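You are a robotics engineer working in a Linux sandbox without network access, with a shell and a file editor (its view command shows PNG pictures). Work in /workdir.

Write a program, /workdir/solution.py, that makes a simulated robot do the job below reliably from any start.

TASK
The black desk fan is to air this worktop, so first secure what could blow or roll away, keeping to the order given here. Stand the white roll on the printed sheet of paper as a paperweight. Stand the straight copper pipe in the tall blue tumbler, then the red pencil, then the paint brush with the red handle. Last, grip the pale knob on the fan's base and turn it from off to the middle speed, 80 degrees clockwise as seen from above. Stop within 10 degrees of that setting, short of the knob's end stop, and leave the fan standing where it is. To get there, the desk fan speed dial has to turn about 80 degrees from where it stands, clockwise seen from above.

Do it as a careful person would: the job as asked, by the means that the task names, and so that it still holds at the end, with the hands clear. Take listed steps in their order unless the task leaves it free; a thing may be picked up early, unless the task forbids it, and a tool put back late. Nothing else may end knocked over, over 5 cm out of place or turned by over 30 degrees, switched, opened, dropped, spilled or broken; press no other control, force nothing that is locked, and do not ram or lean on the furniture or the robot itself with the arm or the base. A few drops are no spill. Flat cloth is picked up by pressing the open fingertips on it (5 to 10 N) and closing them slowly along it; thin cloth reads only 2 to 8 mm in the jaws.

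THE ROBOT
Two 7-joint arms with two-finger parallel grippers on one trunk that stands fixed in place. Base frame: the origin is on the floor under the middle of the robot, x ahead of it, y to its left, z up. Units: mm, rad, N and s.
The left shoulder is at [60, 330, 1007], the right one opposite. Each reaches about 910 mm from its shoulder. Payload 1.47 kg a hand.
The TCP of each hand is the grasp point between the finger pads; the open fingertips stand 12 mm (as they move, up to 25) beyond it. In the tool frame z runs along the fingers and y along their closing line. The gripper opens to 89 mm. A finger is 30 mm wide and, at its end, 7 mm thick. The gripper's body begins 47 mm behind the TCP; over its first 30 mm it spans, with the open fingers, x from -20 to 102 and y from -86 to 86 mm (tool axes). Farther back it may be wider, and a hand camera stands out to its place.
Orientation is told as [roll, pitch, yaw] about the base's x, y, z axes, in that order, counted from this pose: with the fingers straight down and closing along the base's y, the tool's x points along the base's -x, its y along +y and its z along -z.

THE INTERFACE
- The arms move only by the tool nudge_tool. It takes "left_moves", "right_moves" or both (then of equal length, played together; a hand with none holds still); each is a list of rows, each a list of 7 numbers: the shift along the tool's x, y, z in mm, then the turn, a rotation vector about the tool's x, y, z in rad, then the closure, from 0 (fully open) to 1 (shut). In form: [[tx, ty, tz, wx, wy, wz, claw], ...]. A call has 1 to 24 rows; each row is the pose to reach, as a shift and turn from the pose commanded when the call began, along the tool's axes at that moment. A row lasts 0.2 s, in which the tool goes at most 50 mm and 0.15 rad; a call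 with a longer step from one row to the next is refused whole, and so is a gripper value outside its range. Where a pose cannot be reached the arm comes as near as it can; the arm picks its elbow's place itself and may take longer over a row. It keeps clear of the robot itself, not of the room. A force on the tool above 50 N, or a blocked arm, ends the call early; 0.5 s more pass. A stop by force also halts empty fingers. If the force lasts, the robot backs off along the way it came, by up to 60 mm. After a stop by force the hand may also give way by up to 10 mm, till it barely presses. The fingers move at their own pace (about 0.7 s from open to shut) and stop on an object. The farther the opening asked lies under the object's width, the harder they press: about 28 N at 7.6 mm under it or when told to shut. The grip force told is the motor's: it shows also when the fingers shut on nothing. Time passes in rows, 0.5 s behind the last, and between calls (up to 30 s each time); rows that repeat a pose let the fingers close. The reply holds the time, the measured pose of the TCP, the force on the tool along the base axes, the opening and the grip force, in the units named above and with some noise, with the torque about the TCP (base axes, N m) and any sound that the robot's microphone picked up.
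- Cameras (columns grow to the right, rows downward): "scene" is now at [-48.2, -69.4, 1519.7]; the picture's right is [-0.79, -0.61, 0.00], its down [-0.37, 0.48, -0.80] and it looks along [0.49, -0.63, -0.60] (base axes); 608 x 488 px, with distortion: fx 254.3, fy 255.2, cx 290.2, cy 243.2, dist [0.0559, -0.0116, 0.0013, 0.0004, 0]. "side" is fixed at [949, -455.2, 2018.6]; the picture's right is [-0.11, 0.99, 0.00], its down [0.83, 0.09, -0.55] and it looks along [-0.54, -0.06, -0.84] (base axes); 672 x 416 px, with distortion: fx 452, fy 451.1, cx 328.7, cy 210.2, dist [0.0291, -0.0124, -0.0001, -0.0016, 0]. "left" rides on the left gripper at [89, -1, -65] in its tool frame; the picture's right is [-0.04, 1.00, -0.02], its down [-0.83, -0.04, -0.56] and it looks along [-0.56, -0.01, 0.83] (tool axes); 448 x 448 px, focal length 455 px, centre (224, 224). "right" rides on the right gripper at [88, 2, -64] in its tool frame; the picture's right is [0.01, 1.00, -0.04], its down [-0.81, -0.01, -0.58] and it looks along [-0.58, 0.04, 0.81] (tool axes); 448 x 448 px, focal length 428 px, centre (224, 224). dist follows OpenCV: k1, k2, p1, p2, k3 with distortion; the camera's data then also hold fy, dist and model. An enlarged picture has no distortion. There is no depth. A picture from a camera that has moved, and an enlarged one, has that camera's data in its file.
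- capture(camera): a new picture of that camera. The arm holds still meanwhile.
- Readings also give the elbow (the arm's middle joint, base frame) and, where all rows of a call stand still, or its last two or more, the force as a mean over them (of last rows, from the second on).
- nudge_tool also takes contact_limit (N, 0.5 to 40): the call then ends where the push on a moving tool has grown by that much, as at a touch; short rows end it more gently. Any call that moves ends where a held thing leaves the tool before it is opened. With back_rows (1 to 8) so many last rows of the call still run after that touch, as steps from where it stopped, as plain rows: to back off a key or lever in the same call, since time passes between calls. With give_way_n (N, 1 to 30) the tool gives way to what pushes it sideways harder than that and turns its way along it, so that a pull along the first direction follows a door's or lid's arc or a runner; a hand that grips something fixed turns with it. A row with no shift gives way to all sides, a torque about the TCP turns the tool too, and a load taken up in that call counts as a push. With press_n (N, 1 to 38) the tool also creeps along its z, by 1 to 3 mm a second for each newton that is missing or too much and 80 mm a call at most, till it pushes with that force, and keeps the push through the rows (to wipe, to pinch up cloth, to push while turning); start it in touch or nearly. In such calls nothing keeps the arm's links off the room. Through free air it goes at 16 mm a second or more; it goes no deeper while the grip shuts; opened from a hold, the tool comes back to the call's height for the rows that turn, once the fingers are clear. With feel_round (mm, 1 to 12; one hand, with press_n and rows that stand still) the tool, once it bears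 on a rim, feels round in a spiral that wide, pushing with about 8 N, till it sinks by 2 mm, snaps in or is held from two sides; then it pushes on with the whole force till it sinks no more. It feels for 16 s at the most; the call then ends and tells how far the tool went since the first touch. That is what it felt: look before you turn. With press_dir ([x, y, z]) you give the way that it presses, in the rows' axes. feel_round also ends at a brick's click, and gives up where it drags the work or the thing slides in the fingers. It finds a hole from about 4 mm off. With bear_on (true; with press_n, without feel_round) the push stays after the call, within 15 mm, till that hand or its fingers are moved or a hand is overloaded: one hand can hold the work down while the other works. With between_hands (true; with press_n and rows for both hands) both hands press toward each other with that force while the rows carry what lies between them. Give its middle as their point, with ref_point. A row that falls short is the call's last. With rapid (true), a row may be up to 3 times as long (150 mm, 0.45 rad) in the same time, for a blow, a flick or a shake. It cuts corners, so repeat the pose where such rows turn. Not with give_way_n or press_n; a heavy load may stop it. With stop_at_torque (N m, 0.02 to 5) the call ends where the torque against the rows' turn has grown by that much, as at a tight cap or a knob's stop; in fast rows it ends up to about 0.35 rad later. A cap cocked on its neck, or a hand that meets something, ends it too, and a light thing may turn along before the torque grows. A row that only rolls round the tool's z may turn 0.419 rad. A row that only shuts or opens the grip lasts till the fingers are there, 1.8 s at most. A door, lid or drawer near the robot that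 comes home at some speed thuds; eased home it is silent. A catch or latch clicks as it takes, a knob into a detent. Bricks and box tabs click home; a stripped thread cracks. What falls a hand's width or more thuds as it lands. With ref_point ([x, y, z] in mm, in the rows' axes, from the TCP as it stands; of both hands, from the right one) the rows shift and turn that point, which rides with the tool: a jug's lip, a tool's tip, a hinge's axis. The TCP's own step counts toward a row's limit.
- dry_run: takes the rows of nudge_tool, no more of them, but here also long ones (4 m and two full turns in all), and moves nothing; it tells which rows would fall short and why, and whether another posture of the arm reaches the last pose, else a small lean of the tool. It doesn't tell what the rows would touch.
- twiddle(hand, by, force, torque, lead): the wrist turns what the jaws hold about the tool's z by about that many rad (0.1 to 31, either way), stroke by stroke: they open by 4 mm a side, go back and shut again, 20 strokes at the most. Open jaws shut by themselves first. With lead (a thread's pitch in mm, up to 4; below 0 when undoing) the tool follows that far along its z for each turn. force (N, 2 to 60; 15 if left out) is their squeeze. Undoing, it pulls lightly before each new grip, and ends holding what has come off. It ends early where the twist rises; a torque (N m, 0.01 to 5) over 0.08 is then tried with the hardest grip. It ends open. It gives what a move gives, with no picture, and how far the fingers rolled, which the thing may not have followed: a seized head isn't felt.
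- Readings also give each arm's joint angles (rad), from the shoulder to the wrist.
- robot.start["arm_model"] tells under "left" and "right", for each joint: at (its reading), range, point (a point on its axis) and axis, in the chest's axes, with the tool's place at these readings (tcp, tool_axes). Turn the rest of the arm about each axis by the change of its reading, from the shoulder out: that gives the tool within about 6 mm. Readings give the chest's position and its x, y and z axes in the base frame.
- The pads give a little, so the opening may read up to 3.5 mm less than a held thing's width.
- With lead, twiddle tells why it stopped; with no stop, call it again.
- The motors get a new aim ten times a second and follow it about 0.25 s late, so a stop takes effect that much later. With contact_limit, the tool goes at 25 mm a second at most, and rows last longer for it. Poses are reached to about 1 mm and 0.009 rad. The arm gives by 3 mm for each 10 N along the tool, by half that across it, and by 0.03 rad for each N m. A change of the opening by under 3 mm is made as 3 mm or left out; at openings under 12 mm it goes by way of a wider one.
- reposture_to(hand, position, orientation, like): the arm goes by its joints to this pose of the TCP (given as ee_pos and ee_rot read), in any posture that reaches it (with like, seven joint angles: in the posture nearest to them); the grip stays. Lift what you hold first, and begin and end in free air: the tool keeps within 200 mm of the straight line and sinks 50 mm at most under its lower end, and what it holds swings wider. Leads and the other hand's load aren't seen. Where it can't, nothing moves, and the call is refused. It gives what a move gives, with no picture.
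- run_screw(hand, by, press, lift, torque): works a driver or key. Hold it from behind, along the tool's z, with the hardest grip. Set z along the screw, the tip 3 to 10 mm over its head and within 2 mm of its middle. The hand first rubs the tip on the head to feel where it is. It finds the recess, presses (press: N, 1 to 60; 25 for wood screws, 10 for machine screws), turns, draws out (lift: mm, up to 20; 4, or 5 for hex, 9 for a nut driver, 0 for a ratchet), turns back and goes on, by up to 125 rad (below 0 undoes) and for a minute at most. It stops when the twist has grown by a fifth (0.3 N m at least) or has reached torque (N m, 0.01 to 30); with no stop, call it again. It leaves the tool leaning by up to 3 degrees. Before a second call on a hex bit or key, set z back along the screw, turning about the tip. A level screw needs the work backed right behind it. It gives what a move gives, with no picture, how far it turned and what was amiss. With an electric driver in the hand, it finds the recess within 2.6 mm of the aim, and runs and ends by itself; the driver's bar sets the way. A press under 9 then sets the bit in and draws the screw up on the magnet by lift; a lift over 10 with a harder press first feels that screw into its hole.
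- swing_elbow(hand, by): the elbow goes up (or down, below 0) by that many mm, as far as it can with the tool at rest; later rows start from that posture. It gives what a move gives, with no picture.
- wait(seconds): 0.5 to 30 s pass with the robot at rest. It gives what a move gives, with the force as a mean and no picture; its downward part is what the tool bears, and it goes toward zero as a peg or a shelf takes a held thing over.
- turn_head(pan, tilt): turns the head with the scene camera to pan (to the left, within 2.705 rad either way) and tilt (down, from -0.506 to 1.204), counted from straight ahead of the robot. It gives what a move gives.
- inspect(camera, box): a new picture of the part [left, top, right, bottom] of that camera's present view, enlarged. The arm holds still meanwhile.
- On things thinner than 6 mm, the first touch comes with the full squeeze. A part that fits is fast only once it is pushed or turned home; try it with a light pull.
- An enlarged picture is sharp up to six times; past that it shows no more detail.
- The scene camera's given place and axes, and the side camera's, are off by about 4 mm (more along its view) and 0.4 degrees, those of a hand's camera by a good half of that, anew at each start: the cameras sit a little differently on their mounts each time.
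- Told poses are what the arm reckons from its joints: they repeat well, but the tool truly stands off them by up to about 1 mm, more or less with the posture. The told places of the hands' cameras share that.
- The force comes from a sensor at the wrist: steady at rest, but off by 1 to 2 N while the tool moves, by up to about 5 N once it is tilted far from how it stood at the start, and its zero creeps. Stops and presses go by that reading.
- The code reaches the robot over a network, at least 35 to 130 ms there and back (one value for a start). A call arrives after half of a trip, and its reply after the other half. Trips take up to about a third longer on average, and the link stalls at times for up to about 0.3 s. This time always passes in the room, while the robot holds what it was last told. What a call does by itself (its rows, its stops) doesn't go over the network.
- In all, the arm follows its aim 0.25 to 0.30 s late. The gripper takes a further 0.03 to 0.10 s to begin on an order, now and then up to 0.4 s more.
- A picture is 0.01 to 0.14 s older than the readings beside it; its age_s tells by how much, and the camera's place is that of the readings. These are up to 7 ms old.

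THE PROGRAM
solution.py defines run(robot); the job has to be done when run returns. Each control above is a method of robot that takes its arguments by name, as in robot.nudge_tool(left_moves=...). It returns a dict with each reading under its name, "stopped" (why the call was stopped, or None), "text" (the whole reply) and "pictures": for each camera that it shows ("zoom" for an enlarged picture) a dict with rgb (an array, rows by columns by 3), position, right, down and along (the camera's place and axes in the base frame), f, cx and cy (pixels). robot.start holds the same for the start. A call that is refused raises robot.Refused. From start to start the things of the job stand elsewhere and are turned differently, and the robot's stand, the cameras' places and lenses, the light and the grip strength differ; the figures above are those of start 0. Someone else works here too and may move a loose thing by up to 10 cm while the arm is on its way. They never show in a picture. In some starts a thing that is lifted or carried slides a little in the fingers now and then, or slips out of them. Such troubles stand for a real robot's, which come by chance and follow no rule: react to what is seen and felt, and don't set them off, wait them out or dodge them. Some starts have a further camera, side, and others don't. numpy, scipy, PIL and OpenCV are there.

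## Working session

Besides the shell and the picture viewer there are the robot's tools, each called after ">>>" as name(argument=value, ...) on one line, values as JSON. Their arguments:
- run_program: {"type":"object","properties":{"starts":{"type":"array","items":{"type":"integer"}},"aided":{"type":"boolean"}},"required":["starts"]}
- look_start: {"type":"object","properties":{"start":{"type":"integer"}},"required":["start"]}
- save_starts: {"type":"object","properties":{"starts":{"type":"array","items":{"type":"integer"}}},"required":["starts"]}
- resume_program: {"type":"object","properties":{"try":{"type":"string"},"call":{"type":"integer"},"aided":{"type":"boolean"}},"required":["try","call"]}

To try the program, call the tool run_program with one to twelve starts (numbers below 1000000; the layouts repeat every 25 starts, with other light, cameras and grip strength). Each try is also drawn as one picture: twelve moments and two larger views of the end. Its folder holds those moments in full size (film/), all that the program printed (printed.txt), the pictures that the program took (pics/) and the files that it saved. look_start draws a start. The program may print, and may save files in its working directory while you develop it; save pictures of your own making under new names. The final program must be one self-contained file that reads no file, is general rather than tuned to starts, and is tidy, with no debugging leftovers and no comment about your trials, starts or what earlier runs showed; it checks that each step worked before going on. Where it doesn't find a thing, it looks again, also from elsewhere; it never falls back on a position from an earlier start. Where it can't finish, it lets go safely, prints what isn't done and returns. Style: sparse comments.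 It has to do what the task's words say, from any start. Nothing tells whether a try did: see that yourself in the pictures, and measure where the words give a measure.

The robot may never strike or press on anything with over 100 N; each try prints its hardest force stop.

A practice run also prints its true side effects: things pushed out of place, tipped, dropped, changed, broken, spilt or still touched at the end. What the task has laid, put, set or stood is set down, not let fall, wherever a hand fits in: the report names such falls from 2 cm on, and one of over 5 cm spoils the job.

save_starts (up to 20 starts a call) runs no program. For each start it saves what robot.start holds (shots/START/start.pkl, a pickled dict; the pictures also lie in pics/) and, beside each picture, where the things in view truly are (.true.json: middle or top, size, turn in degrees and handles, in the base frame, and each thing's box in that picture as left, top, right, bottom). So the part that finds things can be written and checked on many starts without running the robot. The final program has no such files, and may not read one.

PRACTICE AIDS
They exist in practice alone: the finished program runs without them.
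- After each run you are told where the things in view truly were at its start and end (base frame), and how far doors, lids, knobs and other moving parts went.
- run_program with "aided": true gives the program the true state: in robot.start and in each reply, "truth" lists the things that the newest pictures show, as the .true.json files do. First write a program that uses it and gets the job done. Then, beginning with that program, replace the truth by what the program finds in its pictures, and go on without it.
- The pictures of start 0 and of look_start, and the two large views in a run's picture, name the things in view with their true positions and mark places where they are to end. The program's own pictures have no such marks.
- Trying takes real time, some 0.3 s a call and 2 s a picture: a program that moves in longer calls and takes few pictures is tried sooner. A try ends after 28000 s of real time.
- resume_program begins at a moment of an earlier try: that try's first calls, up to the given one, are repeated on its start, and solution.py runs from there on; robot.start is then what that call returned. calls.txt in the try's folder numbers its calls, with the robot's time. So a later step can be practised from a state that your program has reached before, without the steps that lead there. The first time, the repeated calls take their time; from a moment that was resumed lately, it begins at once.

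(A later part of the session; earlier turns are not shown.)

```bash
cd /workdir && sed -n 185,330p runs/023_start339/log.txt | cut -c1-190
```

```text
  142 t260.6 nudge l take>grasp>move [749.3  91.7 994.2] F [0.2 0.3 0.6] M [-0.05, 0.06, -0.01] g 78.0  
   PIC 37 left  check_place
== share brush 1.0
  144 t263.2 nudge l take>grasp>lower>feel [749.4  91.7 954.5] F [0.1 0.4 1. ] M [-0.05, 0.09, -0.02] g 78.0  
  145 t265.6 nudge l take>grasp>lower>feel [749.   91.5 948.9] F [0.2 0.3 2.1] M [0.03, 0.09, -0.01] g 78.0 STOP stopped in row 9 (left hand): the force on the tool changed by as much as was
  146 t266.4 nudge l take>grasp>move [748.5  91.4 954.7] F [0.  0.2 0.7] M [-0.01, 0.06, 0.0] g 78.0  
  147 t268.1 nudge l take>grasp>jaws [748.6  91.3 954.9] F [0.1 0.2 0.8] M [-0.01, 0.06, 0.01] g 52.3  
  148 t269.3 nudge l take>grasp>leaving_by [749.6  91.5 994.1] F [ 0.2  0.1 -0.1] M [-0.01, 0.11, 0.0] g 52.3  
== grasp []  cpu0
   REFUSED insert>swing reposture_to was refused: it found no way there; nothing moved
  149 t271.6 repos l insert>swing>swing [ 722.3  -77.8 1156.6] F [-0.1  0.3 -0.1] M [-0.03, 0.08, -0.03] g 52.3  
  150 t273.7 repos l insert>swing>swing [ 633.6 -186.  1341.7] F [-0.4  0.9 -0.2] M [0.03, 0.03, -0.01] g 52.3  
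  151 t275.1 repos l insert>swing [ 607.9 -224.3 1328. ] F [-0.3  0.8 -0.1] M [0.01, 0.02, -0.03] g 52.3  
  152 t280.4 nudge l insert>feel [ 607.2 -234.4 1238.3] F [-0.3  0.9  1. ] M [-0.02, 0.02, -0.04] g 52.3 STOP stopped in row 23 (left hand): the force on the tool changed by as much as was a
  153 t282.7 nudge l insert>leaving_by [ 608.1 -224.6 1327.1] F [-0.3  0.8  0.1] M [0.05, 0.03, -0.01] g 52.3  
  154 t284.1 nudge l insert>feel [ 608.6 -228.9 1317.8] F [-0.2  0.8 -0.2] M [0.01, 0.02, -0.03] g 52.3  
  155 t285.0 nudge l insert>leaving_by [ 608.7 -229.  1317.9] F [-0.4  0.8  0. ] M [0.03, 0.01, -0.02] g 52.3  
  156 t286.2 nudge l insert>free_hands>jaws [ 608.7 -228.9 1318. ] F [-0.3  0.8 -0.1] M [0.03, 0.01, -0.02] g 52.3  
  157 t287.9 repos l insert>free_hands>set_down>swing [ 691.3    2.  1339. ] F [ 0.3  0.7 -0.2] M [-0.02, 0.06, -0.07] g 52.3  
   REFUSED insert>free_hands>set_down>swing reposture_to was refused: it found no way there; nothing moved
  158 t289.4 repos l insert>free_hands>set_down>swing>swing [ 683.    82.4 1133.9] F [0.1 0.1 0.2] M [-0.05, 0.06, 0.01] g 51.6  
  159 t291.0 repos l insert>free_hands>set_down>swing>swing [605.2 198.3 993.8] F [ 0.3 -0.3  0.2] M [-0.06, 0.04, 0.03] g 51.6  
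  160 t293.1 nudge l insert>free_hands>set_down>lower>feel [604.8 197.8 962.4] F [ 0.4 -0.4  1. ] M [0.09, 0.05, 0.06] g 51.6  
  161 t295.4 nudge l insert>free_hands>set_down>lower>feel [604.1 196.3 955.5] F [ 0.7 -0.5  1.9] M [0.21, 0.05, 0.0] g 51.6 STOP stopped in row 9 (left hand): the force on the tool changed 
  162 t296.9 nudge l insert>free_hands>set_down>jaws [604.6 197.6 955.5] F [ 0.5 -0.4  1. ] M [-0.01, 0.05, 0.05] g 78.0  
  163 t299.3 nudge l insert>free_hands>set_down>leaving_by [ 604.3  158.8 1058.4] F [ 0.5 -0.3  0.9] M [-0.03, 0.05, 0.03] g 78.0  
== set_down []  cpu0
== free_hands []  cpu1
!! insert [] Trouble the brush met the tumbler's rim
TROUBLE Trouble the brush met the tumbler's rim 
== free_hands []  cpu0
  164 t301.4 repos l look_inside>find>face>park>swing>swing [ 590.6  256.5 1425.9] F [0.6 0.1 0.9] M [-0.02, 0.15, -0.02] g 78.0  
  165 t303.3 repos l look_inside>find>face>park>swing>swing [ 253.3  329.8 1756.4] F [0.4 0.1 1.5] M [0.01, 0.21, 0.01] g 78.0  
  166 t306.0 repos r look_inside>find>face>swing [ 597.5 -235.1 1253.9] F [-0.1 -0.2  1. ] M [0.07, 0.05, 0.0] g 88.8  
   PIC 38 right tumbler find  el88 [0.3]
== find ['tumbler'] [ 616.8 -251.3  927.4] yaw 0 [ 76.1  76.1 187.6]  cpu0
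  168 t308.4 repos r take>find>face>swing [ 526.9  216.5 1160.3] F [0.3 0.3 1.9] M [-0.16, 0.17, -0.03] g 88.8  
   PIC 39 right brush find  el75 [0.2]
== find ['brush'] [606.  271.4 927.4] yaw 89 [225.1  52.8  17. ]  cpu1
== plan_pick [] left tilt 0 d along -68 skew 0.0 open 79 cost 1.9  cpu4
  170 t313.8 repos r take>grasp>park>swing>swing [ 577.9 -100.3 1528.1] F [0.3 0.5 2.6] M [-0.1, 0.36, -0.11] g 88.8  
  171 t315.1 repos r take>grasp>park>swing>swing [ 253.1 -331.4 1757.4] F [ 0.8 -0.2  2.9] M [0.03, 0.35, -0.03] g 88.8  
  172 t317.0 repos l take>grasp>swing>swing [ 574.4  272.9 1451.4] F [0.4 0.1 1.2] M [0.01, 0.18, 0.0] g 78.0  
  173 t318.8 repos l take>grasp>swing>swing [ 605.3  204.1 1064.8] F [-0.3  0.3  0.8] M [-0.05, -0.01, 0.01] g 78.0  
   PIC 40 left  check_place
== share brush 1.0
  175 t320.3 nudge l take>grasp>move [605.4 203.6 989.6] F [0.4 0.1 0.7] M [-0.02, 0.05, 0.0] g 78.0  
   PIC 41 left  check_place
== share brush 1.0
  177 t322.9 nudge l take>grasp>lower>feel [604.8 203.6 948. ] F [0.2 0.1 0.6] M [-0.01, 0.02, 0.0] g 78.0  
  178 t325.2 nudge l take>grasp>lower>feel [605.9 203.4 943.8] F [-0.6  0.2  2.1] M [-0.03, -0.02, -0.01] g 78.0 STOP stopped in row 8 (left hand): the force on the tool changed by as much a
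  179 t326.2 nudge l take>grasp>move [604.8 204.3 950.6] F [0.2 0.  0.7] M [-0.01, 0.02, 0.01] g 78.0  
  180 t327.8 nudge l take>grasp>jaws [604.9 204.2 950.8] F [0.4 0.1 0.6] M [-0.02, 0.04, 0.01] g 52.8  
  181 t329.0 nudge l take>grasp>leaving_by [605.3 204.  988.8] F [0.3 0.1 0. ] M [-0.05, 0.04, 0.01] g 52.8  
== grasp []  cpu0
  182 t330.6 repos l insert>swing [ 636.3  104.3 1036.8] F [ 0.5  0.2 -0.2] M [-0.04, 0.07, 0.0] g 52.8  
  183 t331.8 repos l insert>swing [594.5  71.5 990.9] F [0.4 0.4 0. ] M [-0.06, 0.08, 0.0] g 52.8  
  184 t334.0 repos l insert>swing [ 749.1  131.9 1140.9] F [0.5 0.3 0.4] M [-0.03, 0.2, 0.0] g 52.3  
   REFUSED insert>swing reposture_to was refused: it found no way there; nothing moved
  185 t336.5 repos l insert>swing>swing [ 738.4  -65.6 1237.3] F [0.2 0.7 0.6] M [0.05, 0.18, -0.07] g 52.3  
  186 t338.9 repos l insert>swing>swing [ 617.  -251.9 1325.5] F [-0.1  0.9  0.6] M [0.12, 0.15, -0.09] g 52.3  
  187 t344.0 nudge l insert>feel [ 606.1 -241.5 1233.8] F [-0.3  0.9  1.7] M [0.11, 0.15, -0.09] g 52.3 STOP stopped in row 23 (left hand): the force on the tool changed by as much as was as
  188 t346.3 nudge l insert>leaving_by [ 617.6 -253.4 1325. ] F [-0.2  0.6  0.5] M [0.1, 0.14, -0.04] g 52.3  
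  189 t351.7 nudge l insert>feel [ 605.3 -241.9 1233.6] F [-0.3  0.9  2. ] M [0.13, 0.15, -0.07] g 52.3 STOP stopped in row 24 (left hand): the force on the tool changed by as much as was as
  190 t353.9 nudge l insert>leaving_by [ 619.  -244.8 1325.3] F [-0.1  0.9  0.4] M [0.1, 0.13, -0.08] g 52.3  
  191 t359.5 nudge l insert>feel [ 606.1 -243.  1230.9] F [-0.4  1.3  2.2] M [0.16, 0.16, -0.07] g 52.3 STOP stopped in row 24 (left hand): the force on the tool changed by as much as was as
  192 t361.8 nudge l insert>leaving_by [ 602.6 -231.7 1323.5] F [-0.4  1.   0.4] M [0.13, 0.14, -0.08] g 52.3  
  193 t367.1 nudge l insert>feel [ 606.4 -242.2 1234. ] F [-0.1  0.9  1.6] M [0.12, 0.11, -0.07] g 52.3 STOP stopped in row 24 (left hand): the force on the tool changed by as much as was as
  194 t369.4 nudge l insert>leaving_by [ 617.8 -252.6 1325. ] F [-0.1  0.8  0.6] M [0.1, 0.14, -0.08] g 52.3  
  195 t374.6 nudge l insert>feel [ 605.1 -242.7 1232.3] F [-0.4  1.1  2.2] M [0.12, 0.12, -0.08] g 52.3 STOP stopped in row 23 (left hand): the force on the tool changed by as much as was as
  196 t377.0 nudge l insert>leaving_by [ 613.3 -235.3 1324.5] F [0.2 0.8 0.3] M [0.11, 0.14, -0.08] g 52.3  
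  197 t382.3 nudge l insert>feel [ 607.  -242.9 1230.7] F [-0.6  1.1  2. ] M [0.13, 0.2, -0.09] g 52.3 STOP stopped in row 24 (left hand): the force on the tool changed by as much as was ask
  198 t384.6 nudge l insert>leaving_by [ 596.  -234.2 1323.7] F [-0.2  1.   0.9] M [0.16, 0.19, -0.08] g 52.3  
  199 t390.0 nudge l insert>feel [ 605.8 -242.3 1220.2] F [-0.1  0.9  0.1] M [0.08, 0.11, -0.06] g 52.3  
  200 t391.8 nudge l insert>feel [ 605.7 -242.4 1204.4] F [-0.4  0.6  2. ] M [0.04, 0.13, -0.09] g 52.3 STOP stopped in row 6 (left hand): the force on the tool changed by as much as was ask
  201 t394.5 nudge l insert>leaving_by [ 610.8 -253.3 1324.9] F [-0.2  0.7  0.3] M [0.1, 0.13, -0.06] g 52.3  
  202 t400.1 nudge l insert>feel [ 606.3 -241.9 1231.6] F [-0.2  0.9  1.6] M [0.13, 0.14, -0.05] g 52.3 STOP stopped in row 24 (left hand): the force on the tool changed by as much as was as
  203 t402.6 nudge l insert>leaving_by [ 594.3 -242.1 1324.3] F [-0.6  0.6  0.2] M [0.11, 0.14, -0.03] g 52.3  
  204 t403.9 nudge l insert>free_hands>jaws [ 595.  -241.7 1323.8] F [-0.2  0.9  0.6] M [0.13, 0.17, -0.06] g 52.3  
   REFUSED insert>free_hands>set_down>swing reposture_to was refused: it found no way there; nothing moved
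  205 t405.7 repos l insert>free_hands>set_down>swing>swing [ 671.6 -137.7 1350.2] F [-0.2  0.5  0.7] M [0.1, 0.2, -0.04] g 52.3  
  206 t407.7 repos l insert>free_hands>set_down>swing>swing [ 719.3  -21.9 1317.1] F [0.1 0.4 0.7] M [0.03, 0.21, -0.05] g 52.3  
  207 t409.0 repos l insert>free_hands>set_down>swing [ 741.   150.9 1171.4] F [ 0.5 -0.1  0.8] M [-0.04, 0.21, 0.05] g 52.3  
  208 t411.6 repos l insert>free_hands>set_down>swing [572.2  77.2 990.3] F [ 0.3  0.1 -0.3] M [0.02, 0.04, 0.01] g 52.3  
  209 t414.4 nudge l insert>free_hands>set_down>lower>feel [570.3  77.3 956.4] F [0.6 0.2 0.5] M [-0.1, 0.04, 0.07] g 52.3  
  210 t416.6 nudge l insert>free_hands>set_down>lower>feel [570.9  76.8 951.3] F [0.2 0.4 1. ] M [-0.08, 0.05, 0.01] g 52.3 STOP stopped in row 8 (left hand): the force on the tool changed b
  211 t418.2 nudge l insert>free_hands>set_down>jaws [571.   76.8 951.4] F [0.4 0.2 0.4] M [-0.03, 0.06, 0.01] g 78.7  
  212 t420.6 nudge l insert>free_hands>set_down>leaving_by [ 570.2   77.2 1064.2] F [0.2 0.2 0.4] M [-0.03, 0.03, 0.01] g 78.7  
== set_down []  cpu0
== free_hands []  cpu1
!! insert [] Trouble the brush does not go down into the tumbler
TROUBLE Trouble the brush does not go down into the tumbler 
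== free_hands []  cpu0
  213 t422.4 repos l look_inside>find>face>park>swing>swing [ 579.1  222.  1440.8] F [0.7 0.4 0.7] M [-0.02, 0.15, -0.05] g 78.7  
  214 t424.0 repos l look_inside>find>face>park>swing>swing [ 251.7  329.3 1756.5] F [0.3 0.6 1.5] M [0.01, 0.24, -0.07] g 78.7  
  215 t425.8 repos r look_inside>find>face>swing [ 596.9 -233.6 1253.5] F [-0.1 -0.2  1.3] M [0.06, 0.07, 0.01] g 88.8  
   PIC 42 right tumbler find  el88 [0.3]
== find ['tumbler'] [ 617.1 -251.9  927.4] yaw 0 [ 76.   76.  187.4]  cpu1
  217 t428.8 repos r take>find>face>swing [ 471.8   18.3 1160.7] F [ 0.  -0.3  1.8] M [0.04, 0.18, 0.02] g 88.8  
   PIC 43 right brush find  el75 [0.3]
== find ['brush'] [566.2  12.  927.4] yaw -95 [230.3  52.7  17. ]  cpu1
== plan_pick [] left tilt 0 d along -69 skew 0.0 open 79 cost 1.7  cpu3
  219 t433.6 repos r take>grasp>park>swing>swing [ 495.  -156.5 1520.2] F [ 0.  -0.1  2.1] M [-0.01, 0.26, -0.01] g 88.8  
  220 t436.1 repos r take>grasp>park>swing>swing [ 255.3 -329.6 1756.5] F [-0.4  0.3  2.3] M [0.02, 0.31, -0.07] g 88.8  
  221 t437.8 repos l take>grasp>swing>swing [ 568.1  211.1 1451.3] F [0.6 0.4 0.6] M [-0.04, 0.13, -0.03] g 78.7  
  222 t440.0 repos l take>grasp>swing>swing [ 572.3   81.6 1065.2] F [ 0.1 -0.1  0.4] M [0.01, 0.01, 0.01] g 78.7  
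   PIC 44 left  check_place
== share brush 1.0
  224 t442.6 nudge l take>grasp>move [572.9  80.  989.1] F [0.2 0.1 0.4] M [-0.01, 0.03, 0.01] g 78.7  
   PIC 45 left  check_place
== share brush 1.0
  226 t445.1 nudge l take>grasp>lower>feel [572.5  79.9 948.3] F [0.3 0.1 0.4] M [-0.01, 0.04, 0.02] g 78.7  
  227 t447.5 nudge l take>grasp>lower>feel [572.7  81.  943.1] F [0.6 0.1 1.2] M [-0.06, 0.04, 0.01] g 78.7 STOP stopped in row 9 (left hand): the force on the tool changed by as much as was
  228 t448.3 nudge l take>grasp>move [572.1  81.  950.3] F [0.4 0.2 0.1] M [-0.02, 0.06, 0.01] g 78.7  
  229 t449.9 nudge l take>grasp>jaws [572.2  81.  950.5] F [0.3 0.2 0.2] M [-0.02, 0.04, 0.01] g 52.3  
  230 t451.2 nudge l take>grasp>leaving_by [572.2  80.6 989.3] F [ 0.2  0.1 -0.5] M [0.02, 0.03, 0.01] g 52.3  
== grasp []  cpu0
  231 t453.2 repos l insert>swing [ 728.1  -46.6 1248.6] F [0.  0.6 0. ] M [0.0, 0.07, -0.06] g 51.6  
  232 t455.1 repos l insert>swing [ 666.  -120.3 1303. ] F [0.  0.8 0.1] M [0.03, 0.09, -0.08] g 51.6  
  233 t457.5 repos l insert>swing [ 617.6 -251.5 1330. ] F [0.  0.8 0.2] M [0.08, 0.11, -0.06] g 51.6  
  234 t463.0 nudge l insert>feel [ 606.7 -243.4 1222.3] F [-0.2  1.   0.1] M [0.06, 0.1, -0.08] g 51.6  
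  235 t467.2 nudge l insert>feel [ 606.1 -243.  1135.4] F [-0.2  1.   0. ] M [0.05, 0.08, -0.07] g 51.6  
   PIC 46 left  check_place
== share tumbler 1.0
  237 t468.8 nudge l insert>jaws [ 606.2 -243.  1136.2] F [-0.2  0.9  0.9] M [0.07, 0.1, -0.08] g 72.7  
  238 t472.8 nudge l insert>leaving_by [ 618.7 -252.4 1329. ] F [-0.1  0.9  0.6] M [0.05, 0.08, -0.08] g 72.7  
== insert [] None cpu0
  239 t475.1 repos l look_inside>find>face>park>swing>swing [ 595.   129.5 1626.1] F [0.5 0.5 1.2] M [0.01, 0.19, -0.06] g 72.7  
  240 t477.1 repos l look_inside>find>face>park>swing>swing [ 254.8  330.1 1756.4] F [ 0.5 -0.1  1.5] M [-0.01, 0.24, 0.04] g 72.7  
  241 t479.9 repos r look_inside>find>face>swing [ 604.8 -229.2 1253.5] F [ 0.2 -0.5  0.9] M [0.12, 0.06, 0.0] g 88.8  
   PIC 47 right tumbler find  el88 [0.3]
== find ['tumbler'] [ 616.4 -252.2  927.4] yaw 0 [ 76.   76.  187.5]  cpu1
== differ 0.45
== free_hands []  cpu0
  243 t482.2 repos r ridge_bearing>find>face>swing [ 520.1 -159.6 1143.8] F [-0.3 -0.7  1.2] M [0.19, 0.07, 0.07] g 88.8  
  244 t484.3 repos r ridge_bearing>find>face>swing [ 498.3 -203.8 1135.7] F [-0.2 -0.6  0.8] M [0.14, 0.04, 0.03] g 88.8  
  245 t485.4 repos r ridge_bearing>find>face>swing [ 486.  -252.1 1054.9] F [-0.2 -0.9  0.6] M [0.14, 0.0, 0.04] g 88.8  
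  246 t486.6 repos r ridge_bearing>find>face>swing [ 485.4 -329.7 1044.1] F [-0.3 -0.8  0.7] M [0.12, 0.02, 0.05] g 88.8  
   PIC 48 right knob find  el40 [0.6]
== find ['knob'] [ 547.5 -447.9  964.9] yaw -179 [33.1 33.1 26.8]  cpu1
  248 t490.7 repos r ridge_bearing>find>face>swing [ 395.4 -332.2 1011.9] F [ 0.1 -0.8  0.4] M [0.14, 0.02, -0.05] g 88.8  
  249 t492.3 repos r ridge_bearing>find>face>swing [ 334.2 -349.6  997.4] F [ 0.8 -0.2  1.2] M [-0.04, 0.11, 0.02] g 88.8  
  250 t495.9 repos r ridge_bearing>find>face>swing [ 423.3 -483.1 1043.6] F [0.5 0.7 2.7] M [-0.16, 0.34, -0.09] g 88.8  
   PIC 49 right knob find  el40 [0.5]
== find ['knob'] [ 548.9 -442.7  964.9] yaw -179 [33.1 33.1 26.8]  cpu1
  252 t499.9 nudge r stroke>approach_knob>jaws [ 423.6 -482.6 1043.7] F [0.3 0.5 2.7] M [-0.15, 0.33, -0.08] g 52.8  
```

```bash
cd /workdir/dev && cat show.py && grep -n "PIC.*tumbler" ../runs/023_start339/log.txt && python3 - <<'E'
import pickle,numpy as np,cv2
from PIL import Image
import sys
out=[]
for run in ('023_start339','023_start324','023_start333'):
    start,LOG,W,C=pickle.load(open(f'../runs/{run}/log.pkl','rb'))
    row=[]
    for i,(side,rd,p,h) in enumerate(LOG):
        if rd['tag'].startswith('tumbler find'):
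            im=np.asarray(p['rgb'],np.uint8); H,Wd=im.shape[:2]
            c=cv2.resize(im[H//2-90:H//2+90,Wd//2-90:Wd//2+90],(240,240),interpolation=cv2.INTER_CUBIC)
            c=np.clip(255*(c/255.)**0.6,0,255).astype(np.uint8)
            cv2.putText(c,f'{run[-3:]}:{i}',(2,14),0,0.5,(255,255,0),1); row.append(c)
    row=row[:6]+[np.zeros((240,240,3),np.uint8)]*(6-len(row[:6]))
    out.append(np.hstack(row))
Image.fromarray(np.vstack(out)).save('../pics/tumb339.png')
E
```

```text
# show.py OUT cols cell run:tagprefix[:k] ...
from common import *
from PIL import Image, ImageDraw
out,cols,cell=sys.argv[1],int(sys.argv[2]),int(sys.argv[3]); ims=[]
for a in sys.argv[4:]:
    run,tag,*k=a.split(':'); st,P,T=survey_log(f'/workdir/runs/{run}/log.pkl')
    Q=[(i,p) for i,p in enumerate(P) if (str(i) in tag.split(',') if tag[0].isdigit() else p.rd['tag'].startswith(tag))]
    if k: Q=[Q[int(j)] for j in k[0].split(",") if int(j)<len(Q)]
    for i,p in Q:
        im=Image.fromarray(p.rgb).resize((cell,cell),Image.LANCZOS); ImageDraw.Draw(im).text((3,3),f'{run} #{i} {p.rd["tag"]}',fill=(255,255,0)); ims.append(im)
W=Image.new('RGB',(cols*cell,-(-len(ims)//cols)*cell))
for i,im in enumerate(ims): W.paste(im,(i%cols*cell,i//cols*cell))
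W.save(out)
98:   PIC 21 right tumbler find  el88 [0.3]
100:   PIC 22 right tumbler calibrate  el48 [0.3]
131:   PIC 27 right tumbler find  el88 [0.3]
136:   PIC 28 right tumbler find  el88 [0.3]
167:   PIC 33 right tumbler find  el88 [0.3]
172:   PIC 34 right tumbler find  el88 [0.3]
219:   PIC 38 right tumbler find  el88 [0.3]
281:   PIC 42 right tumbler find  el88 [0.3]
315:   PIC 47 right tumbler find  el88 [0.3]
```

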